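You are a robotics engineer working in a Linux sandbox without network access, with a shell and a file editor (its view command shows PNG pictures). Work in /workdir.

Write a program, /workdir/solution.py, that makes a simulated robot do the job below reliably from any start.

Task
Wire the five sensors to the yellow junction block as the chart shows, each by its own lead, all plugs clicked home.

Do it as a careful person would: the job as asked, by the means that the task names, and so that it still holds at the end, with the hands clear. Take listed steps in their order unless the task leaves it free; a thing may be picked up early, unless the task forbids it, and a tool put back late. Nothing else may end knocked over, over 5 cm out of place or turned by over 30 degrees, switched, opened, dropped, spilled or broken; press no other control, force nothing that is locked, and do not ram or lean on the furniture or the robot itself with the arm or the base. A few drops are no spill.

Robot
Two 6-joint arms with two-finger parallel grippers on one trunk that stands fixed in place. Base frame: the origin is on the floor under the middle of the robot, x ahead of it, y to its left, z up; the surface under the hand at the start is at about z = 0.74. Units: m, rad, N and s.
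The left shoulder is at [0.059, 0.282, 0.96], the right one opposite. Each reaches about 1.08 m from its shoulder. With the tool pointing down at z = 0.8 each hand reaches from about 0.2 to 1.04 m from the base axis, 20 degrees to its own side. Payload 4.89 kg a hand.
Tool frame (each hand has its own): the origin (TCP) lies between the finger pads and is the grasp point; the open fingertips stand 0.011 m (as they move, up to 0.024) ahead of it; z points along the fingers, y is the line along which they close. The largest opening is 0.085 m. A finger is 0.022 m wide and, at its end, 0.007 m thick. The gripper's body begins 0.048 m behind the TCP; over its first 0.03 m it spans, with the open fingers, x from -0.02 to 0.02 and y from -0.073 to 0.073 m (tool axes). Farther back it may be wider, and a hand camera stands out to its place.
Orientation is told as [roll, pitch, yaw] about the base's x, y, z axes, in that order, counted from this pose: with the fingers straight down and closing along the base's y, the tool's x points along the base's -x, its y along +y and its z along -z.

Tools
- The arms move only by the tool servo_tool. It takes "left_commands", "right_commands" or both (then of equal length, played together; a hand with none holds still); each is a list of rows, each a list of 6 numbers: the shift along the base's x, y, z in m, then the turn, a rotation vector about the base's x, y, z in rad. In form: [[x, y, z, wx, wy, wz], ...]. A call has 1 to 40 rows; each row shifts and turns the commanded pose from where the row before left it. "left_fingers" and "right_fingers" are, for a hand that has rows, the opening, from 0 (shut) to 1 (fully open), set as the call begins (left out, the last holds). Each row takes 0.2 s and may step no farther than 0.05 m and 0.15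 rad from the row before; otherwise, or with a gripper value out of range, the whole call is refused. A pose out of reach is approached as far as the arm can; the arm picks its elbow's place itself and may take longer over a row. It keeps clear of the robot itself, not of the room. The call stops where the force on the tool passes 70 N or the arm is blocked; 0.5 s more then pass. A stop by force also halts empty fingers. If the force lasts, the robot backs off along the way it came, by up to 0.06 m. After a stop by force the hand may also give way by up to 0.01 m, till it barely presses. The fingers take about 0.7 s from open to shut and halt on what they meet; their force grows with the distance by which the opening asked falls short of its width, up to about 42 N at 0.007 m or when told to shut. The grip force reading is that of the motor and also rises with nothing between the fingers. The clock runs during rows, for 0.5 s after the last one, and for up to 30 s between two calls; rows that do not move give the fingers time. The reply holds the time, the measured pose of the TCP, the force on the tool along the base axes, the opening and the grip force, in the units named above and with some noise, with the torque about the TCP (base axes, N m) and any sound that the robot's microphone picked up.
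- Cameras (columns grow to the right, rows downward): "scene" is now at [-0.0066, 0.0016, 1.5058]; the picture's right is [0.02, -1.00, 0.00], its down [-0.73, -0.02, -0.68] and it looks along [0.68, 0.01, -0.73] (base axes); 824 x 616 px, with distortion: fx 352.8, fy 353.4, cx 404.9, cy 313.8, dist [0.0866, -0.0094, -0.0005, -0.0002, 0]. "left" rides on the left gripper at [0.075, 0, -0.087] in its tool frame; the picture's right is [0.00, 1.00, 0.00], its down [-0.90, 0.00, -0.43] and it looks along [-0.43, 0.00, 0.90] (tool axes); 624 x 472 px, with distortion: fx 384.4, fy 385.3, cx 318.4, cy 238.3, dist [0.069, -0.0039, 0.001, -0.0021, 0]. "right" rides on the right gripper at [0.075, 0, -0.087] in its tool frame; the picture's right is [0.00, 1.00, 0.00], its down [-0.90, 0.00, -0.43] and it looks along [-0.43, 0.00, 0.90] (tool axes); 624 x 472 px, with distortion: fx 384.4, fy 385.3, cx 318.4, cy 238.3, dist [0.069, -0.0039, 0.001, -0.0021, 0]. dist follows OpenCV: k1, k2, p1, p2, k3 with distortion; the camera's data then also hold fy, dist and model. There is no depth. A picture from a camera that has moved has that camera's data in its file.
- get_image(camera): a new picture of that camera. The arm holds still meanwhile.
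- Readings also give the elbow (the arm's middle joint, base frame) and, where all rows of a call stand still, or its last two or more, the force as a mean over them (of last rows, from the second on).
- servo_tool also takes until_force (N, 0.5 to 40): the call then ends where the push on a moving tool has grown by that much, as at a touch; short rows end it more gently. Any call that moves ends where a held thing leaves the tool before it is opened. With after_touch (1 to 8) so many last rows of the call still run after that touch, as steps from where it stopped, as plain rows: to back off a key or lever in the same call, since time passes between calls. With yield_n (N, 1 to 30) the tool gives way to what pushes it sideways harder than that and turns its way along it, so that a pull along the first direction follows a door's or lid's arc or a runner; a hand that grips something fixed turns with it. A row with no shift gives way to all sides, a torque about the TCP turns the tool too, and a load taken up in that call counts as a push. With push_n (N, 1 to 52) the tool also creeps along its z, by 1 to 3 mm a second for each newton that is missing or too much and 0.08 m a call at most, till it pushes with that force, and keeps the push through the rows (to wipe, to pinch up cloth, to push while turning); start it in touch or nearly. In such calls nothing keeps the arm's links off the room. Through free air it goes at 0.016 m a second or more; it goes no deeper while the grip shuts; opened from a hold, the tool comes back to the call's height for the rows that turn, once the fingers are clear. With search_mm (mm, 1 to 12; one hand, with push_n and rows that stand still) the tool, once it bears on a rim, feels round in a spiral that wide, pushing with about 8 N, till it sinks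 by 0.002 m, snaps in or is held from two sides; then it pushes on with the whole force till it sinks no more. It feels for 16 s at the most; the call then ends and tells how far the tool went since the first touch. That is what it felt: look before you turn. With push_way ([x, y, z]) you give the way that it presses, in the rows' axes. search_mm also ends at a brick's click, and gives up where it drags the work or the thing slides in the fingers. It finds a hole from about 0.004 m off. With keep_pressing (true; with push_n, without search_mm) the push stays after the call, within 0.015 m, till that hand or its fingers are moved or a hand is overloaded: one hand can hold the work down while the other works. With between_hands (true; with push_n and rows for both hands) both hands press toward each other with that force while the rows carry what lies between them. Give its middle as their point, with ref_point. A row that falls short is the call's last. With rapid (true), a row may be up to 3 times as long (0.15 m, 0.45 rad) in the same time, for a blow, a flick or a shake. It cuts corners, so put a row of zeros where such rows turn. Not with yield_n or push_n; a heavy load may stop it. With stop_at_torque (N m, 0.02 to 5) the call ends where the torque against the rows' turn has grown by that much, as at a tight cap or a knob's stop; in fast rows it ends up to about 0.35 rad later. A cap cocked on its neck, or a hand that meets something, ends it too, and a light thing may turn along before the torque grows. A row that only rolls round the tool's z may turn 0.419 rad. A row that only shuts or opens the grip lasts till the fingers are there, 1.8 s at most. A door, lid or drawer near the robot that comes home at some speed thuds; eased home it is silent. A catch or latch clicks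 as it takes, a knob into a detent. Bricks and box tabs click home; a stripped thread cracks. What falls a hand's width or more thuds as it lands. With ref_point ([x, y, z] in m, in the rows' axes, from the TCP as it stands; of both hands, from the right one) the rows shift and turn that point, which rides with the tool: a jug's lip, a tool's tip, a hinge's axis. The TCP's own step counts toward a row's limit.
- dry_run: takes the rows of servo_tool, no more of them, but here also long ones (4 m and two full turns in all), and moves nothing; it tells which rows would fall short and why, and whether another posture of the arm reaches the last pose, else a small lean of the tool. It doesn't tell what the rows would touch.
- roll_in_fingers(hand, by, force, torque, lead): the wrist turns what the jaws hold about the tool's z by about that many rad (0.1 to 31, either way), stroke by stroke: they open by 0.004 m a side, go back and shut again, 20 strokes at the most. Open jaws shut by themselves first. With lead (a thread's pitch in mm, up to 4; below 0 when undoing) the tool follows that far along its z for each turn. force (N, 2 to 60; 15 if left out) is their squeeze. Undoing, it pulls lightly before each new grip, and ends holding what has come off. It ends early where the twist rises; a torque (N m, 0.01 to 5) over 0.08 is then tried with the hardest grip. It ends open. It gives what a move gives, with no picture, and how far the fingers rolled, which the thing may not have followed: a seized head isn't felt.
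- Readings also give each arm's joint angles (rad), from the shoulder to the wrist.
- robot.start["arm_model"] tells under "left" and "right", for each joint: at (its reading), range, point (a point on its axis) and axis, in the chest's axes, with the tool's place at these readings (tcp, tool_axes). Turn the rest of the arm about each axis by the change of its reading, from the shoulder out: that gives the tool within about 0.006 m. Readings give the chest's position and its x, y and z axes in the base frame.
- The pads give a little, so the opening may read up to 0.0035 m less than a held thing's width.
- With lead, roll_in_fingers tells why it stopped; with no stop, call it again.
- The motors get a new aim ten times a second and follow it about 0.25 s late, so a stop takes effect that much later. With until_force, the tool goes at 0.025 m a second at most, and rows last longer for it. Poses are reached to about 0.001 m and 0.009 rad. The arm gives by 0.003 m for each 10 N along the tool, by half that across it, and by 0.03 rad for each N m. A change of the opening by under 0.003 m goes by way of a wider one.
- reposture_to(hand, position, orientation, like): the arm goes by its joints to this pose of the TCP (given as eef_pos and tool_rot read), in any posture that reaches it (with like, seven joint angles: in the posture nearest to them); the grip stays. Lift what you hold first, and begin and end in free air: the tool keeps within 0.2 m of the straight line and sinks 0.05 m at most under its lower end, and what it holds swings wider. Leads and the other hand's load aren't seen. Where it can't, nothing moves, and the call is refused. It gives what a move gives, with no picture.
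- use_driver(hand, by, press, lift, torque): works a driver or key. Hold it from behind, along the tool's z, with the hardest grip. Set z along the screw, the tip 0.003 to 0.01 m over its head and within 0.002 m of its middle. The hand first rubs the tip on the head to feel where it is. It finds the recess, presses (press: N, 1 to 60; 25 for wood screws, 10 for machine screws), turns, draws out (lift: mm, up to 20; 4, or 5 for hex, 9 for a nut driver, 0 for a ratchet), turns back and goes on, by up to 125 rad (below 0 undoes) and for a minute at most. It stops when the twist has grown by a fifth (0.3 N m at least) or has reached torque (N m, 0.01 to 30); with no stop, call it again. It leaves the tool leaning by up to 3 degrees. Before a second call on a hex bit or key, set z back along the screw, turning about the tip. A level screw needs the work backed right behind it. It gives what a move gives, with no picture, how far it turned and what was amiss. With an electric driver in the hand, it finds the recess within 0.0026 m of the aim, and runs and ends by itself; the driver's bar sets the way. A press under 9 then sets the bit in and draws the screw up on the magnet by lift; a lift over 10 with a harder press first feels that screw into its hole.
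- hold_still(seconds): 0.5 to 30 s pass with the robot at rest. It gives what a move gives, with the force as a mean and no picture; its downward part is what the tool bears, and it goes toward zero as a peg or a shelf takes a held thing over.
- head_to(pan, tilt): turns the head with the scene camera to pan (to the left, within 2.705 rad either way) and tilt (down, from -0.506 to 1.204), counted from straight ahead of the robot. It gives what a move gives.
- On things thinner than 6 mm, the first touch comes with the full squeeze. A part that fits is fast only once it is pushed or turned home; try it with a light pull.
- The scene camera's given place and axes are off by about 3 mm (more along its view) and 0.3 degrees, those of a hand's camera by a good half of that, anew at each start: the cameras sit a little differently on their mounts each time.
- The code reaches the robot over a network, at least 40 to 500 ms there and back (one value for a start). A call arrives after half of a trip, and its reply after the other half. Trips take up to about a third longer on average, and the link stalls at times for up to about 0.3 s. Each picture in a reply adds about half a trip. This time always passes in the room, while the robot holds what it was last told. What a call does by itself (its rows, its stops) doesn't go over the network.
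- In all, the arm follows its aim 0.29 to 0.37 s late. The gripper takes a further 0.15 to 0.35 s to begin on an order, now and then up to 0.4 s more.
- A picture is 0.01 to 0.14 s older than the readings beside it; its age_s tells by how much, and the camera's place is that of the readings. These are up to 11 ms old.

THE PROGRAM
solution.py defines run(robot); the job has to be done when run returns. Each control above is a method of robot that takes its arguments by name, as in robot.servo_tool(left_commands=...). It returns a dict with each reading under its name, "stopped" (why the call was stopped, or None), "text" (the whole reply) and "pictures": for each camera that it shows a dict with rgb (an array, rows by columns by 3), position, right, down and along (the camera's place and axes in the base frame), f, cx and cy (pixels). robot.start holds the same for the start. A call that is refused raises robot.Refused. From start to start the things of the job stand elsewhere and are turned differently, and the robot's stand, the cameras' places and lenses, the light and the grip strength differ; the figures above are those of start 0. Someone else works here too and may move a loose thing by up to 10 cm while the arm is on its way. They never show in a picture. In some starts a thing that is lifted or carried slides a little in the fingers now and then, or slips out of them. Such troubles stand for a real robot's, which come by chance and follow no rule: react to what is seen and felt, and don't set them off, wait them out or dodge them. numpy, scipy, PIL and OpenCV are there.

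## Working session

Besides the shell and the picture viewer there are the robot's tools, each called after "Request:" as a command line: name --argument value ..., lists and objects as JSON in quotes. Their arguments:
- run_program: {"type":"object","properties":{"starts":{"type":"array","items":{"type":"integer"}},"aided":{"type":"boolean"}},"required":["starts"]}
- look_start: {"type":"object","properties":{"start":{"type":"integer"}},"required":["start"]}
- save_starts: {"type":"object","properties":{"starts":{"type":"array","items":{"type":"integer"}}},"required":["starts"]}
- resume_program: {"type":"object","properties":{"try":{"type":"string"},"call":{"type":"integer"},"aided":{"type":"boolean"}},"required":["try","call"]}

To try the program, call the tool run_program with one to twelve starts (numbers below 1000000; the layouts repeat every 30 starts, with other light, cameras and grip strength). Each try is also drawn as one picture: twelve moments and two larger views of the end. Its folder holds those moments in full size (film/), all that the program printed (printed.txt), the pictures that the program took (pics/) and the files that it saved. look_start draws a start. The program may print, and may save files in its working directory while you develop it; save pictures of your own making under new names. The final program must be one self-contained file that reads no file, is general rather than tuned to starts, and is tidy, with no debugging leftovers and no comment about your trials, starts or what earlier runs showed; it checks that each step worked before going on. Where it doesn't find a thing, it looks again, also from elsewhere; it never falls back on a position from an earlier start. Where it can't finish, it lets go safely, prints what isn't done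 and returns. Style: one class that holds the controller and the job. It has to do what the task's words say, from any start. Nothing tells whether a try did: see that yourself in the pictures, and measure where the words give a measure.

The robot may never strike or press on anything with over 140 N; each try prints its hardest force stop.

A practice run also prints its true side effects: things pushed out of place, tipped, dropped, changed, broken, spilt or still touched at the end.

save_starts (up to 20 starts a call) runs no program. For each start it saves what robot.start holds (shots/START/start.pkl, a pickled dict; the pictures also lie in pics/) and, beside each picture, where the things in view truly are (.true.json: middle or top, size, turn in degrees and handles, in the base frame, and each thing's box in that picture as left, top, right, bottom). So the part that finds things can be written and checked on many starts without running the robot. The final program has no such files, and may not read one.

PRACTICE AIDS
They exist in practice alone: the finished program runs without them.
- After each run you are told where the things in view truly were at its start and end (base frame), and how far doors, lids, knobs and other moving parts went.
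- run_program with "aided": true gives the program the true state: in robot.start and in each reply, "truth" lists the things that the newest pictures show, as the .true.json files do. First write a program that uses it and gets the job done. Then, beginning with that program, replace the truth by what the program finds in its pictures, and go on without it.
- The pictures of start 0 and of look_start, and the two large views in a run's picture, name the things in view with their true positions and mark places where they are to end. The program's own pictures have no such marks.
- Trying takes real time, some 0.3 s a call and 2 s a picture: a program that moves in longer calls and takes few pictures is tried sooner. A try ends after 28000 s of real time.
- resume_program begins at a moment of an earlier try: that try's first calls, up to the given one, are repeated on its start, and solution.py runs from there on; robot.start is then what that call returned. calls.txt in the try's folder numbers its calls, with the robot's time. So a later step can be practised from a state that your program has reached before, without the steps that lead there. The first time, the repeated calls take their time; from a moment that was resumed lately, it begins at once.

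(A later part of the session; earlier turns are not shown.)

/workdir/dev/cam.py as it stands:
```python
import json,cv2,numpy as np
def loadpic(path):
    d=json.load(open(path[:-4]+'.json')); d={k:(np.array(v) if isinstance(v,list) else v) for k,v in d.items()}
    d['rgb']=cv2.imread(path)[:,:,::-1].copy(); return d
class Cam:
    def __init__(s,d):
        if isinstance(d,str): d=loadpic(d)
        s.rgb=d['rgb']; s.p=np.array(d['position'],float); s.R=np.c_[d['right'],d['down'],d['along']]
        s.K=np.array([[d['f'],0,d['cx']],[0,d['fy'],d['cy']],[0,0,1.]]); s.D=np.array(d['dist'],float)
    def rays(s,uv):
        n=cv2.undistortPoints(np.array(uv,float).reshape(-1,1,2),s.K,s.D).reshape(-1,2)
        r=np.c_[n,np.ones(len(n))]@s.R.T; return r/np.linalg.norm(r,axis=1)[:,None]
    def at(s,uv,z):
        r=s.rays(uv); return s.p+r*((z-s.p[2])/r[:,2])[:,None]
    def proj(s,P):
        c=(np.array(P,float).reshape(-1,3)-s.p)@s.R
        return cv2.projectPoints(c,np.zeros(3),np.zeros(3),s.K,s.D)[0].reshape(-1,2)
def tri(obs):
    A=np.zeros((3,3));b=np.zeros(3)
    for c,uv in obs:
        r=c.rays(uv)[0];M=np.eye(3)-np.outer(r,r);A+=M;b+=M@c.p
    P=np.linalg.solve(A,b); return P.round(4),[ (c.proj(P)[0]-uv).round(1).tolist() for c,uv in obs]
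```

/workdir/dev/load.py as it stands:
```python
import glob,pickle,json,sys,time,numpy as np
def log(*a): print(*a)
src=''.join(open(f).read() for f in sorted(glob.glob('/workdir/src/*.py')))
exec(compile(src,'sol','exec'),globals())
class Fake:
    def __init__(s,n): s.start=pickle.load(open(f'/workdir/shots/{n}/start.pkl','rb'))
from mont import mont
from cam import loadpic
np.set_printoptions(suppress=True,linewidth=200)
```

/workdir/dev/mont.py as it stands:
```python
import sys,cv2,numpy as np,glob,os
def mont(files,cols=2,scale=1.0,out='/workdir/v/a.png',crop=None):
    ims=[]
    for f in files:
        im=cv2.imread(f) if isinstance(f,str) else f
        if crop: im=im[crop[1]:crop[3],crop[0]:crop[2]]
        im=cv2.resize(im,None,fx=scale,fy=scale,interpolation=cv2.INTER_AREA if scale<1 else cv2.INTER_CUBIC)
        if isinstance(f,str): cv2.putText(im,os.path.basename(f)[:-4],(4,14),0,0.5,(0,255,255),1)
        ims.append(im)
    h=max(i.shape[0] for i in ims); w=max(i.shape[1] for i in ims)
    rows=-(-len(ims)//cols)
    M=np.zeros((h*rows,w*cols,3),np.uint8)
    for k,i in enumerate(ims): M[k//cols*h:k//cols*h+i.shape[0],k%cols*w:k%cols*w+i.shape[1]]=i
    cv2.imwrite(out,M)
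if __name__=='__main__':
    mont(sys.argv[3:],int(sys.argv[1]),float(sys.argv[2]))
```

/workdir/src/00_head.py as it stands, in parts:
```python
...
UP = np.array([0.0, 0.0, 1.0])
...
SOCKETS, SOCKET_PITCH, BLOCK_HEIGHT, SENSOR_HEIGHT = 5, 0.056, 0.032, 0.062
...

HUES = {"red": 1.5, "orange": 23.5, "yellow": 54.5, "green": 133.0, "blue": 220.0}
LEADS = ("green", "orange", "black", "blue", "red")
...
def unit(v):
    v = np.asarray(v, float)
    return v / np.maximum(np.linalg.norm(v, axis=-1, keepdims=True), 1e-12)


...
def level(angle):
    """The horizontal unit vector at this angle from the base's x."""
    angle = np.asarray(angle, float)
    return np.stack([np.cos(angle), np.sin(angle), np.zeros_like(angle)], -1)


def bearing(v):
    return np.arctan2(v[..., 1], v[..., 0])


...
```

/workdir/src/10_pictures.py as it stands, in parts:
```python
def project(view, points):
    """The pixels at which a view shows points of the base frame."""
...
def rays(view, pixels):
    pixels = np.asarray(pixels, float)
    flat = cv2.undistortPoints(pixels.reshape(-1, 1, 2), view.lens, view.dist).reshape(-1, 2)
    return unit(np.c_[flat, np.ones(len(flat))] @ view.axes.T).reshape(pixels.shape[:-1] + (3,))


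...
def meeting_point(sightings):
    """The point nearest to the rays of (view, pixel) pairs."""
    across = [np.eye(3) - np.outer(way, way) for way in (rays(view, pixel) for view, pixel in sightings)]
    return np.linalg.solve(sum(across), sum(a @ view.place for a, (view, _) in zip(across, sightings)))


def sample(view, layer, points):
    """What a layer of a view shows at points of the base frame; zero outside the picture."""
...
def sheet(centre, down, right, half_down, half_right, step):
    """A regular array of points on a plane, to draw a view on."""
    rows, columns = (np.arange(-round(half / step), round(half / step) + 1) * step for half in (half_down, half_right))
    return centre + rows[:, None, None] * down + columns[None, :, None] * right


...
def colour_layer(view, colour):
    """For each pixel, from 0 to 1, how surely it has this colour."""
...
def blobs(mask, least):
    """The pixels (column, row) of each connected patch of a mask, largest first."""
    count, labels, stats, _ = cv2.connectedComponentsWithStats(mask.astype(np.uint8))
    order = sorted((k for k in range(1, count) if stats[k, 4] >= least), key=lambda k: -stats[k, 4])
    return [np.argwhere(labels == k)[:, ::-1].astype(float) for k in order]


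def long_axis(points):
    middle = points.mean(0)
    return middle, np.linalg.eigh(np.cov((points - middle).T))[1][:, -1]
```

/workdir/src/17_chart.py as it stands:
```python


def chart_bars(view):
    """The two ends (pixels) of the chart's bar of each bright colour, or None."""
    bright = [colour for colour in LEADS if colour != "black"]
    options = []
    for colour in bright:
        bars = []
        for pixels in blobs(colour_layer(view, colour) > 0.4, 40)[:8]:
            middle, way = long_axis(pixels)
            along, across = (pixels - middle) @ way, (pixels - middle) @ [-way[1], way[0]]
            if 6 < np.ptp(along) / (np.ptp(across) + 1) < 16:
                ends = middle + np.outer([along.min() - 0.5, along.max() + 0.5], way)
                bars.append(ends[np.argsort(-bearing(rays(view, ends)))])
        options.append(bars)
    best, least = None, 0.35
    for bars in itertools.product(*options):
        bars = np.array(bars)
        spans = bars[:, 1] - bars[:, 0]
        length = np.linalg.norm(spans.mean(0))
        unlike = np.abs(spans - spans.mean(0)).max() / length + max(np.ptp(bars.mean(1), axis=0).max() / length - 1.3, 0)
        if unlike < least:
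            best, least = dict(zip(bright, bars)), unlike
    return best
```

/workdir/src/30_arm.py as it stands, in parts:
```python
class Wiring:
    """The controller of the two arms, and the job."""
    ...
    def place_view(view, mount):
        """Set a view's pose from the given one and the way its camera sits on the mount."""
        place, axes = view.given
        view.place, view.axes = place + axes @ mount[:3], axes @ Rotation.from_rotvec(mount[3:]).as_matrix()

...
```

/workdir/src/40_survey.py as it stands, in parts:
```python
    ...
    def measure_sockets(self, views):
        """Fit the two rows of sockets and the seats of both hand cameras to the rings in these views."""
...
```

View /workdir/v/a.png

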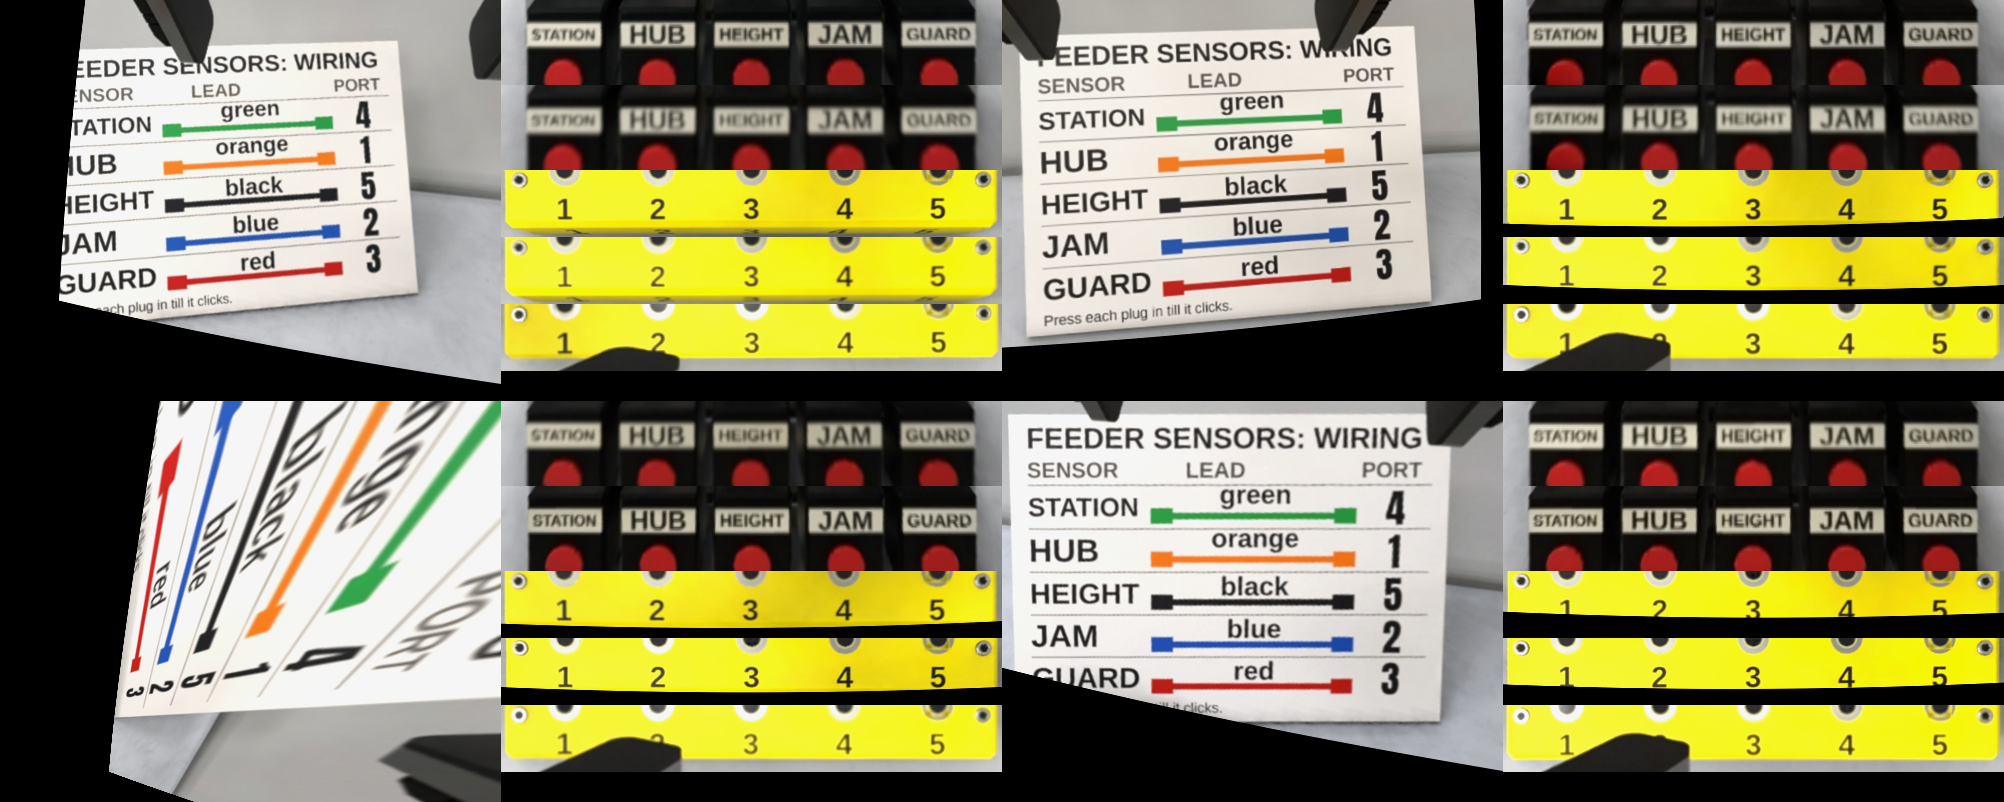

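```bash
cd /workdir/dev; cat > t3.py <<'EOF'
from load import *
for n in (5,13,18,24):
    V,c,a,_=pickle.load(open(f'/workdir/runs/009_start{n}/views.pkl','rb'))
    v=V[0]; v.layers={}
    out={}
    for col in ('green','orange','blue','red'):
        for px in blobs(colour_layer(v,col)>0.25,30)[:8]:
            m,way=long_axis(px); al,ac=(px-m)@way,(px-m)@[-way[1],way[0]]
            if 5<np.ptp(al)/(np.ptp(ac)+1)<16 and np.ptp(al)>30:
                e=m+np.outer([al.min()-.5,al.max()+.5],way); out[col]=e[np.argsort(-bearing(rays(v,e)))]
    for i in (2,7):
        V[i].layers={}
        B=chart_bars(V[i])
        E=np.array([[meeting_point([(v,out[c][k]),(V[i],B[c][k])]) for k in (0,1)] for c in out])
        print(n,list(out),np.linalg.norm(E[:,1]-E[:,0],axis=1).round(4),np.linalg.norm(np.diff(E.mean(1),axis=0),axis=1).round(4),E.mean(1)[[0,-1]].round(3).tolist())
EOF
python t3.py; grep -l chart ../shots/*/pics/*.true.json | head -2; python - <<'EOF'
import json,glob
for f in sorted(glob.glob('/workdir/shots/*/pics/*.true.json')):
    for t in json.load(open(f))['things']:
        if 'lead' not in t['name'] and 'plug' not in t['name']: print(f,t); break
EOF
```

```text
5 ['orange', 'blue', 'red'] [0.2316 0.3174 0.2058] [1.085  1.0774] [[1.139, -0.019, 0.865], [1.053, -0.035, 0.769]]
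5 ['orange', 'blue', 'red'] [0.2042 0.3097 0.2013] [1.0414 1.058 ] [[1.108, -0.016, 0.882], [1.044, -0.034, 0.775]]
13 ['green', 'orange', 'blue', 'red'] [0.4451 0.1837 0.3519 0.1909] [0.2135 0.9259 0.9634] [[0.889, -0.016, 1.045], [1.009, 0.012, 0.797]]
13 ['green', 'orange', 'blue', 'red'] [0.3383 0.1828 0.3285 0.1895] [0.165  0.9108 0.9468] [[0.931, -0.012, 1.024], [1.006, 0.011, 0.8]]
18 ['green', 'orange', 'red'] [0.2722 0.2095 6.0809] [0.8577 2.4183] [[0.106, -0.033, 1.374], [1.886, 1.098, -0.977]]
18 ['green', 'orange', 'red'] [0.2864 0.2031 6.2204] [0.884  2.4738] [[0.103, -0.036, 1.381], [1.923, 1.123, -1.033]]
24 ['green', 'orange', 'blue', 'red'] [0.4156 0.6405 2.6521 0.1924] [1.0424 0.9732 2.1772] [[0.791, 0.052, 1.03], [0.856, 0.083, 0.801]]
24 ['green', 'orange', 'blue', 'red'] [0.4316 0.5602 2.2004 0.1938] [1.008  0.8055 1.9794] [[0.791, 0.051, 1.029], [0.861, 0.084, 0.797]]
../shots/1/pics/000_left.true.json
../shots/1/pics/000_right.true.json
/workdir/shots/1/pics/000_left.true.json {'name': 'wiring chart', 'centre': [0.937, -0.09, 0.873], 'size': [0.42, 0.193, 0.265], 'yaw': -97.0, 'tilt': 0, 'foot_top_z': [0.74, 1.005], 'box': [-14, 349, 180, 489]}
/workdir/shots/1/pics/000_right.true.json {'name': 'wiring chart', 'centre': [0.937, -0.09, 0.873], 'size': [0.42, 0.193, 0.265], 'yaw': -97.0, 'tilt': 0, 'foot_top_z': [0.74, 1.005], 'box': [179, 318, 513, 482]}
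/workdir/shots/1/pics/000_scene.true.json {'name': 'wiring chart', 'centre': [0.937, -0.09, 0.873], 'size': [0.42, 0.193, 0.265], 'yaw': -97.0, 'tilt': 0, 'foot_top_z': [0.74, 1.005], 'box': [356, 160, 495, 273]}
/workdir/shots/14/pics/000_left.true.json {'name': 'wiring chart', 'centre': [0.905, 0.044, 0.873], 'size': [0.42, 0.193, 0.265], 'yaw': -82.0, 'tilt': 0, 'foot_top_z': [0.74, 1.005], 'box': [-14, 222, 296, 489]}
/workdir/shots/14/pics/000_right.true.json {'name': 'wiring chart', 'centre': [0.905, 0.044, 0.873], 'size': [0.42, 0.193, 0.265], 'yaw': -82.0, 'tilt': 0, 'foot_top_z': [0.74, 1.005], 'box': [295, 361, 647, 488]}
/workdir/shots/14/pics/000_scene.true.json {'name': 'wiring chart', 'centre': [0.905, 0.044, 0.873], 'size': [0.42, 0.193, 0.265], 'yaw': -82.0, 'tilt': 0, 'foot_top_z': [0.74, 1.005], 'box': [287, 119, 463, 258]}
/workdir/shots/18/pics/000_left.true.json {'name': 'wiring chart', 'centre': [0.886, 0.052, 0.873], 'size': [0.42, 0.193, 0.265], 'yaw': -89.0, 'tilt': 0, 'foot_top_z': [0.74, 1.005], 'box': [-14, 303, 329, 489]}
/workdir/shots/18/pics/000_right.true.json {'name': 'wiring chart', 'centre': [0.886, 0.052, 0.873], 'size': [0.42, 0.193, 0.265], 'yaw': -89.0, 'tilt': 0, 'foot_top_z': [0.74, 1.005], 'box': [438, 238, 646, 476]}
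/workdir/shots/18/pics/000_scene.true.json {'name': 'wiring chart', 'centre': [0.886, 0.052, 0.873], 'size': [0.42, 0.193, 0.265], 'yaw': -89.0, 'tilt': 0, 'foot_top_z': [0.74, 1.005], 'box': [277, 97, 458, 234]}
/workdir/shots/23/pics/000_left.true.json {'name': 'wiring chart', 'centre': [0.911, -0.065, 0.873], 'size': [0.42, 0.193, 0.265], 'yaw': -81.0, 'tilt': 0, 'foot_top_z': [0.74, 1.005], 'box': [-14, 354, 226, 489]}
/workdir/shots/23/pics/000_right.true.json {'name': 'wiring chart', 'centre': [0.911, -0.065, 0.873], 'size': [0.42, 0.193, 0.265], 'yaw': -81.0, 'tilt': 0, 'foot_top_z': [0.74, 1.005], 'box': [252, 345, 647, 488]}
/workdir/shots/23/pics/000_scene.true.json {'name': 'wiring chart', 'centre': [0.911, -0.065, 0.873], 'size': [0.42, 0.193, 0.265], 'yaw': -81.0, 'tilt': 0, 'foot_top_z': [0.74, 1.005], 'box': [330, 135, 466, 252]}
/workdir/shots/31/pics/000_left.true.json {'name': 'wiring chart', 'centre': [0.937, -0.09, 0.873], 'size': [0.42, 0.193, 0.265], 'yaw': -97.0, 'tilt': 0, 'foot_top_z': [0.74, 1.005], 'box': [-14, 302, 200, 489]}
/workdir/shots/31/pics/000_right.true.json {'name': 'wiring chart', 'centre': [0.937, -0.09, 0.873], 'size': [0.42, 0.193, 0.265], 'yaw': -97.0, 'tilt': 0, 'foot_top_z': [0.74, 1.005], 'box': [218, 286, 644, 488]}
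/workdir/shots/31/pics/000_scene.true.json {'name': 'wiring chart', 'centre': [0.937, -0.09, 0.873], 'size': [0.42, 0.193, 0.265], 'yaw': -97.0, 'tilt': 0, 'foot_top_z': [0.74, 1.005], 'box': [359, 149, 517, 276]}
/workdir/shots/6/pics/000_left.true.json {'name': 'wiring chart', 'centre': [0.887, -0.228, 0.873], 'size': [0.42, 0.193, 0.265], 'yaw': -95.0, 'tilt': 0, 'foot_top_z': [0.74, 1.005], 'box': [-14, 308, 222, 489]}
/workdir/shots/6/pics/000_right.true.json {'name': 'wiring chart', 'centre': [0.887, -0.228, 0.873], 'size': [0.42, 0.193, 0.265], 'yaw': -95.0, 'tilt': 0, 'foot_top_z': [0.74, 1.005], 'box': [255, 212, 647, 488]}
/workdir/shots/6/pics/000_scene.true.json {'name': 'wiring chart', 'centre': [0.887, -0.228, 0.873], 'size': [0.42, 0.193, 0.265], 'yaw': -95.0, 'tilt': 0, 'foot_top_z': [0.74, 1.005], 'box': [406, 160, 543, 265]}
/workdir/shots/61/pics/000_left.true.json {'name': 'wiring chart', 'centre': [0.937, -0.09, 0.873], 'size': [0.42, 0.193, 0.265], 'yaw': -97.0, 'tilt': 0, 'foot_top_z': [0.74, 1.005], 'box': [-14, 360, 230, 489]}
/workdir/shots/61/pics/000_right.true.json {'name': 'wiring chart', 'centre': [0.937, -0.09, 0.873], 'size': [0.42, 0.193, 0.265], 'yaw': -97.0, 'tilt': 0, 'foot_top_z': [0.74, 1.005], 'box': [280, 333, 647, 488]}
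/workdir/shots/61/pics/000_scene.true.json {'name': 'wiring chart', 'centre': [0.937, -0.09, 0.873], 'size': [0.42, 0.193, 0.265], 'yaw': -97.0, 'tilt': 0, 'foot_top_z': [0.74, 1.005], 'box': [360, 158, 517, 279]}
```

```bash
cd /workdir; python - <<'EOF'
s=open('src/00_head.py').read()
s=s.replace('''HUES = {''','''# The chart: the length of a lead's bar, and the distance between its rows.
BAR_LENGTH, ROW_PITCH = 0.195, 0.0404

HUES = {''')
open('src/00_head.py','w').write(s)
EOF
cat >> src/17_chart.py <<'EOF'


def chart_pose(view):
    """The chart's middle bar, its down and right, and the colours of its rows; or None."""
    bars = chart_bars(view)
    if bars is None:
        return None
    order = sorted(bars, key=lambda colour: -rays(view, bars[colour].mean(0))[2])
    pixels = np.array([bars[colour] for colour in order])
    ways = rays(view, pixels).mean(0)
    guess = view.place + unit(ways.sum(0)) * BAR_LENGTH / np.linalg.norm(ways[1] - ways[0])

    def frame(values):
        yaw, lean = values[3:]
        return values[:3], -np.cos(lean) * UP - np.sin(lean) * level(yaw), level(yaw - np.pi / 2)

    def along_bars(values, rows, shares):
        middle, down, right = frame(values)
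        return middle + (np.array(rows)[:, None, None] - 2) * ROW_PITCH * down + np.array(shares)[:, None] * BAR_LENGTH * right

    for black in range(5):
        rows = [row for row in range(5) if row != black]
        fit = least_squares(lambda values: (project(view, along_bars(values, rows, [-0.5, 0.5])) - pixels).ravel(), np.r_[guess, 0, 0.5])
        dark = sample(view, colour_layer(view, "black"), along_bars(fit.x, [black], np.linspace(-0.45, 0.45, 30))).mean()
        if np.abs(fit.fun).max() < 3 and dark > 0.6:
            middle, down, right = frame(fit.x)
            return Record(middle=middle, down=down, right=right, colours=order[:black] + ["black"] + order[black:])
    return None


def lettering(view, points, size):
    """The dark writing on a sheet, cut out, scaled to a size and normalised; or None."""
    if sample(view, view.clear, points).min() < 0.5:
        return None
    grey = sample(view, np.ascontiguousarray(view.image[..., 1]), points)
    paper, dark = np.percentile(grey, [85, 1.5])
    if dark > 0.75 * paper:
        return None
    ink = np.clip((paper - grey) / (paper - dark), 0, 1)
    count, labels = cv2.connectedComponents((ink > 0.4).astype(np.uint8))
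    border = np.r_[0, labels[0], labels[-1], labels[:, 0], labels[:, -1]]
    marks = np.isin(labels, [k for k in range(count) if k not in border and np.ptp(np.nonzero(labels == k)[0]) > 0.2 * len(ink)])
    if not marks.any():
        return None
    cut = cv2.resize(ink[ndimage.find_objects(marks.astype(int))[0]], size, interpolation=cv2.INTER_AREA)
    cut = cv2.GaussianBlur(cut, (0, 0), 1.0).ravel()
    return unit(cut - cut.mean())


def pairing(firsts, seconds):
    """For each writing of one list its like in the other, or None if that is in doubt."""
    likeness = np.array(firsts) @ np.array(seconds).T
    totals = sorted((likeness[range(len(firsts)), order].sum(), order) for order in itertools.permutations(range(len(seconds))))
    log("pairing", totals[-1], totals[-1][0] - totals[-2][0], likeness.round(2))
    return totals[-1][1] if totals[-1][0] - totals[-2][0] > 0.15 else None
EOF
cat > dev/t2.py <<'EOF'
from load import *
ims=[]
def show(v,P): return (np.clip(sample(v,v.image,P),0,1.3)*190).astype(np.uint8)[...,::-1]
for n in (5,13,18,24):
    V,c,a,_=pickle.load(open(f'/workdir/runs/009_start{n}/views.pkl','rb'))
    w=Wiring(Fake(n)); w.centre,w.axes=c,a
    w.measure_sockets([V[i] for i in (1,3,4,6,8,9)])
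    for v in V[1:]: w.place_view(v,w.mount[v.camera]); v.layers={}
    pickle.dump((w.sockets,w.mount,w.table,w.centre,w.axes,w.solids),open(f'/workdir/runs/009_start{n}/w.pkl','wb'))
    for i in (2,7):
        ch=chart_pose(V[i]); print(n,ch)
        if ch: 
            im=show(V[i],sheet(ch.middle,ch.down,ch.right,0.13,0.25,0.001)).copy()
            for r in range(5):
                y=int(130+(r-2)*40.4-6)
                cv2.rectangle(im,(250-222,y-18),(250-101,y+18),(0,0,255),1); cv2.rectangle(im,(250+110,y-19),(250+160,y+19),(0,0,255),1)
            ims.append(im)
mont(ims,4,1)
EOF
cd dev; python t2.py
```

```text
sockets [ 0.7658 -0.0996  0.7727 -0.0028  0.8999 -0.0999  0.803  -0.0019] [ 1.1 -0.7  0.3  5.3 -0.8 -1.6 -1.1 -0.9 -0.5 -1.3 -0.3 -0.4] 52 1.1177609512357094
5 namespace(middle=array([ 1.0744905 , -0.02535117,  0.85673113]), down=array([-0.50357263, -0.14735676, -0.85129348]), right=array([ 0.28084547, -0.959753  ,  0.        ]), colours=['green', 'orange', 'black', 'blue', 'red'])
5 namespace(middle=array([ 1.07467586, -0.02461461,  0.85626147]), down=array([-0.50573857, -0.14782503, -0.84992721]), right=array([ 0.28055608, -0.95983764,  0.        ]), colours=['green', 'orange', 'black', 'blue', 'red'])
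sockets [ 0.7657  0.0502  0.7724 -0.0027  0.8998  0.0497  0.802  -0.0024] [-1.2  1.5 -2.3  1.1 -0.2  1.3  2.1  1.   1.1  0.6 -3.6  6.6] 52 0.9514224336652433
13 namespace(middle=array([1.06080994, 0.00413012, 0.85479528]), down=array([-0.52270738, -0.00008692, -0.85251216]), right=array([ 0.00016629, -0.99999999,  0.        ]), colours=['green', 'orange', 'black', 'blue', 'red'])
13 namespace(middle=array([1.06188272, 0.00330348, 0.85371554]), down=array([-0.52601538,  0.00120542, -0.8504742 ]), right=array([-0.0022916 , -0.99999737,  0.        ]), colours=['green', 'orange', 'black', 'blue', 'red'])
sockets [ 0.5665 -0.0497  0.7724  0.0016  0.7003 -0.0495  0.8024  0.0018] [-0.7  0.1  2.7  1.5  2.1 -1.2 -0.7 -0.8 -2.2  1.1 -0.8  1.9] 51 1.075617816069439
18 namespace(middle=array([0.84527361, 0.02697054, 0.85491798]), down=array([-0.52297273, -0.01030592, -0.85228711]), right=array([ 0.0197026 , -0.99980588,  0.        ]), colours=['green', 'orange', 'black', 'blue', 'red'])
18 namespace(middle=array([0.84465798, 0.02605741, 0.85524071]), down=array([-0.51998407, -0.00950345, -0.85412309]), right=array([ 0.01827338, -0.99983303,  0.        ]), colours=['green', 'orange', 'black', 'blue', 'red'])
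sockets [0.6159 0.0999 0.7729 0.0008 0.7499 0.1    0.803  0.0015] [-1.1  0.9  2.3 -0.6 -0.5  0.  -2.2 -0.6 -1.5 -4.4  1.  -2.5] 51 0.8458166204628697
24 namespace(middle=array([0.90818347, 0.09193602, 0.85670583]), down=array([-0.50790911, -0.11724099, -0.85339492]), right=array([ 0.22491633, -0.97437808,  0.        ]), colours=['green', 'orange', 'black', 'blue', 'red'])
24 namespace(middle=array([0.90806784, 0.09234496, 0.85652882]), down=array([-0.50383376, -0.11716828, -0.85581723]), right=array([ 0.22650917, -0.97400903,  0.        ]), colours=['green', 'orange', 'black', 'blue', 'red'])
```

View /workdir/v/a.png

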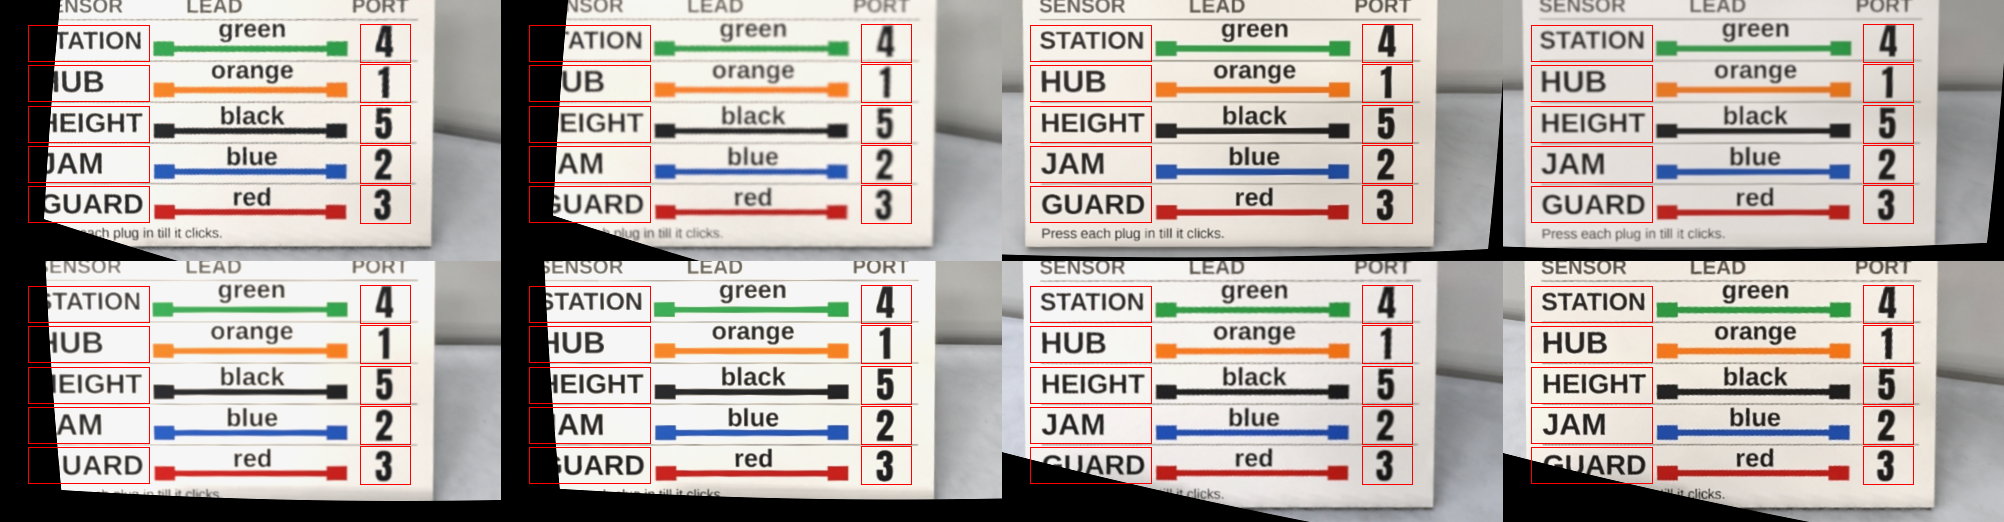

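```bash
cd /workdir; sed -i 's/BAR_LENGTH, ROW_PITCH = 0.195, 0.0404/BAR_LENGTH, ROW_PITCH = 0.2008, 0.0416/' src/00_head.py; python - <<'EOF'
s=open('src/17_chart.py').read()
s=s[:s.index('def lettering')]
s+='''def ink_on(view, points):
    """How dark the print is at each point of a sheet, from 0 to 1; None if a part is hidden."""
    if sample(view, view.clear, points).min() < 0.5:
        return None
    grey = sample(view, np.ascontiguousarray(view.image[..., 1]), points)
    paper, dark = np.percentile(grey, [85, 1.5])
    return np.clip((paper - grey) / max(paper - dark, 1e-3), 0, 1).astype(np.float32)


def cut_out(ink):
    """The letters in a cell of the chart, without the margin and the ruled lines."""
    marks = cv2.morphologyEx((ink > 0.55).astype(np.uint8), cv2.MORPH_OPEN, np.ones((4, 2)))
    return ink[ndimage.find_objects(marks)[0]] if marks.any() else ink


def likeness(letters, label, sizes):
    """How well cut-out letters, drawn at the best of these sizes, match somewhere on a label."""
    patterns = (np.pad(cv2.resize(letters, size, interpolation=cv2.INTER_AREA), 2) for size in sizes)
    return max(cv2.matchTemplate(label, cv2.GaussianBlur(pattern, (0, 0), 1.2), cv2.TM_CCOEFF_NORMED).max() for pattern in patterns)


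def pairing(scores):
    """The column that goes with each row of a table of scores, or None if that is in doubt."""
    totals = sorted((scores[range(len(scores)), order].sum(), order) for order in itertools.permutations(range(len(scores))))
    log("pairing", totals[-1], totals[-1][0] - totals[-2][0])
    return totals[-1][1] if totals[-1][0] - totals[-2][0] > 0.1 else None
'''
open('src/17_chart.py','w').write(s)
s=open('src/40_survey.py').read()
s+='''
    def label_sheet(self, key):
        """The points of a socket's label: on a sensor's front, or on the block before a port."""
        ahead, left = self.axes[:, 0], self.axes[:, 1]
        if key[0] == "sensor":
            return sheet(self.sockets[key] - 0.0175 * ahead - 0.016 * UP, -UP, -left, 0.009, 0.025, 0.0005)
        return sheet(self.sockets[key] - 0.0235 * ahead, -ahead, -left, 0.009, 0.009, 0.0004)

    def match_chart(self, view, chart, label_views):
        """For each colour on the chart, the sensor and the port whose labels match its row; or None."""
        found = []
        for kind, offset, half in (("sensor", -0.165, 0.06), ("port", 0.139, 0.026)):
            cells = [chart.middle + ((row - 2) * ROW_PITCH - 0.0065) * chart.down + offset * chart.right for row in range(SOCKETS)]
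            cells = [ink_on(view, sheet(cell, chart.down, chart.right, 0.0185, half, 0.0008)) for cell in cells]
            labels = [[ink_on(other, self.label_sheet((kind, k))) for other in label_views] for k in range(SOCKETS)]
            labels = [[label for label in seen if label is not None] for seen in labels]
            if any(cell is None for cell in cells) or not all(labels):
                return None
            scores = []
            for letters in map(cut_out, cells):
                if kind == "sensor":
                    sizes = [(width, min(round(width * letters.shape[0] / letters.shape[1]), 30)) for width in range(64, 86, 3)]
                else:
                    sizes = itertools.product((14, 17, 20, 23), (27, 30))
                sizes = list(sizes)
                scores.append([np.mean([likeness(letters, label, sizes) for label in seen]) for seen in labels])
            log(np.round(scores, 2))
            order = pairing(np.array(scores))
            if order is None:
                return None
            found.append([(kind, k) for k in order])
        return dict(zip(chart.colours, zip(*found)))
'''
open('src/40_survey.py','w').write(s)
EOF
cd dev; cat >> load.py <<'EOF'
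def show(v,P): return (np.clip(sample(v,v.image,P),0,1.3)*190).astype(np.uint8)[...,::-1].copy()
def survey(n):
    V,c,a,_=pickle.load(open(f'/workdir/runs/009_start{n}/views.pkl','rb'))
    w=Wiring(Fake(n)); w.sockets,w.mount,w.table,w.centre,w.axes,w.solids=pickle.load(open(f'/workdir/runs/009_start{n}/w.pkl','rb'))
    for v in V[1:]: w.place_view(v,w.mount[v.camera]); v.layers={}
    return w,V
EOF
cat > t2.py <<'EOF'
from load import *
w,V=survey(13)
for n in (5,13,18,24):
  w2,V2=survey(n)
  for i in (2,7):
    ch=chart_pose(V[i]); print(n,w2.match_chart(V[i],ch,[V2[k] for k in ((1,3,4) if i==2 else (6,8,9))][:1]+[V2[1],V2[6]][:0]) or w2.match_chart(V[i],ch,[V2[k] for k in ((1,3,4) if i==2 else (6,8,9))]))
EOF
python t2.py | cut -c1-150 | head -90
```

```text
[[0.73 0.27 0.41 0.32 0.4 ]
 [0.36 0.82 0.33 0.32 0.29]
 [0.39 0.27 0.79 0.28 0.48]
 [0.32 0.52 0.25 0.86 0.24]
 [0.48 0.29 0.43 0.35 0.62]]
pairing (np.float32(3.8134518), (0, 1, 2, 3, 4)) 0.4638257
[[0.65 0.56 0.64 0.88 0.52]
 [0.78 0.49 0.61 0.74 0.57]
 [0.51 0.44 0.63 0.61 0.81]
 [0.6  0.86 0.65 0.64 0.52]
 [0.71 0.64 0.85 0.68 0.54]]
pairing (np.float32(4.175711), (3, 0, 4, 1, 2)) 0.2723217
5 {'green': (('sensor', 0), ('port', 3)), 'orange': (('sensor', 1), ('port', 0)), 'black': (('sensor', 2), ('port', 4)), 'blue': (('sensor', 3), ('por
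[[0.9  0.3  0.51 0.41 0.49]
 [0.42 0.9  0.39 0.36 0.38]
 [0.49 0.27 0.89 0.3  0.56]
 [0.42 0.54 0.34 0.89 0.38]
 [0.56 0.29 0.5  0.39 0.87]]
pairing (np.float32(4.451548), (0, 1, 2, 3, 4)) 0.6920631
[[0.65 0.53 0.65 0.89 0.55]
 [0.78 0.53 0.66 0.73 0.56]
 [0.52 0.53 0.64 0.59 0.84]
 [0.62 0.89 0.65 0.61 0.52]
 [0.74 0.63 0.87 0.62 0.55]]
pairing (np.float32(4.2556386), (3, 0, 4, 1, 2)) 0.23931217
5 {'green': (('sensor', 0), ('port', 3)), 'orange': (('sensor', 1), ('port', 0)), 'black': (('sensor', 2), ('port', 4)), 'blue': (('sensor', 3), ('por
[[0.9  0.31 0.48 0.4  0.49]
 [0.4  0.91 0.41 0.35 0.35]
 [0.46 0.31 0.9  0.36 0.57]
 [0.42 0.55 0.37 0.95 0.4 ]
 [0.63 0.31 0.46 0.39 0.94]]
pairing (np.float32(4.609807), (0, 1, 2, 3, 4)) 0.73240685
[[0.59 0.27 0.39 0.3  0.32]
 [0.19 0.6  0.21 0.22 0.13]
 [0.33 0.25 0.67 0.24 0.36]
 [0.21 0.36 0.19 0.62 0.11]
 [0.38 0.24 0.35 0.28 0.51]]
pairing (np.float32(2.9863055), (0, 1, 2, 3, 4)) 0.4029963
[[0.64 0.53 0.63 0.88 0.56]
 [0.75 0.48 0.6  0.75 0.59]
 [0.52 0.49 0.63 0.61 0.81]
 [0.6  0.86 0.65 0.64 0.51]
 [0.7  0.64 0.84 0.69 0.54]]
pairing (np.float32(4.147552), (3, 0, 4, 1, 2)) 0.24882555
13 {'green': (('sensor', 0), ('port', 3)), 'orange': (('sensor', 1), ('port', 0)), 'black': (('sensor', 2), ('port', 4)), 'blue': (('sensor', 3), ('po
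[[0.93 0.28 0.51 0.39 0.52]
 [0.44 0.9  0.37 0.33 0.38]
 [0.45 0.27 0.89 0.29 0.56]
 [0.43 0.55 0.32 0.9  0.42]
 [0.6  0.28 0.5  0.38 0.9 ]]
pairing (np.float32(4.515781), (0, 1, 2, 3, 4)) 0.6985419
[[0.57 0.22 0.44 0.28 0.4 ]
 [0.21 0.72 0.31 0.29 0.26]
 [0.34 0.22 0.72 0.22 0.41]
 [0.27 0.46 0.3  0.77 0.26]
 [0.36 0.22 0.37 0.3  0.62]]
pairing (np.float32(3.404294), (0, 1, 2, 3, 4)) 0.4306202
13 None
[[0.91 0.28 0.47 0.37 0.53]
 [0.39 0.92 0.38 0.36 0.34]
 [0.46 0.27 0.92 0.27 0.58]
 [0.44 0.54 0.32 0.93 0.4 ]
 [0.57 0.31 0.53 0.38 0.9 ]]
pairing (np.float32(4.582079), (0, 1, 2, 3, 4)) 0.7082913
[[0.46 0.23 0.29 0.24 0.31]
 [0.17 0.64 0.21 0.24 0.16]
 [0.2  0.19 0.59 0.22 0.25]
 [0.21 0.42 0.2  0.71 0.15]
 [0.28 0.22 0.31 0.25 0.46]]
pairing (np.float32(2.8607004), (0, 1, 2, 3, 4)) 0.32426858
[[0.64 0.55 0.64 0.89 0.56]
 [0.78 0.51 0.63 0.76 0.6 ]
 [0.5  0.49 0.64 0.62 0.83]
 [0.62 0.87 0.66 0.65 0.51]
 [0.71 0.65 0.87 0.69 0.57]]
pairing (np.float32(4.235225), (3, 0, 4, 1, 2)) 0.2661705
18 {'green': (('sensor', 0), ('port', 3)), 'orange': (('sensor', 1), ('port', 0)), 'black': (('sensor', 2), ('port', 4)), 'blue': (('sensor', 3), ('po
[[0.9  0.35 0.5  0.42 0.49]
 [0.41 0.91 0.42 0.37 0.36]
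 [0.45 0.29 0.89 0.32 0.54]
 [0.43 0.56 0.35 0.93 0.4 ]
 [0.63 0.31 0.45 0.42 0.92]]
pairing (np.float32(4.54414), (0, 1, 2, 3, 4)) 0.6915438
[[0.5  0.24 0.35 0.27 0.32]
 [0.18 0.65 0.24 0.24 0.17]
 [0.29 0.23 0.62 0.22 0.34]
 [0.25 0.43 0.23 0.67 0.13]
 [0.41 0.25 0.31 0.27 0.51]]
pairing (np.float32(2.9483757), (0, 1, 2, 3, 4)) 0.27770138
[[0.66 0.5  0.61 0.89 0.56]
```

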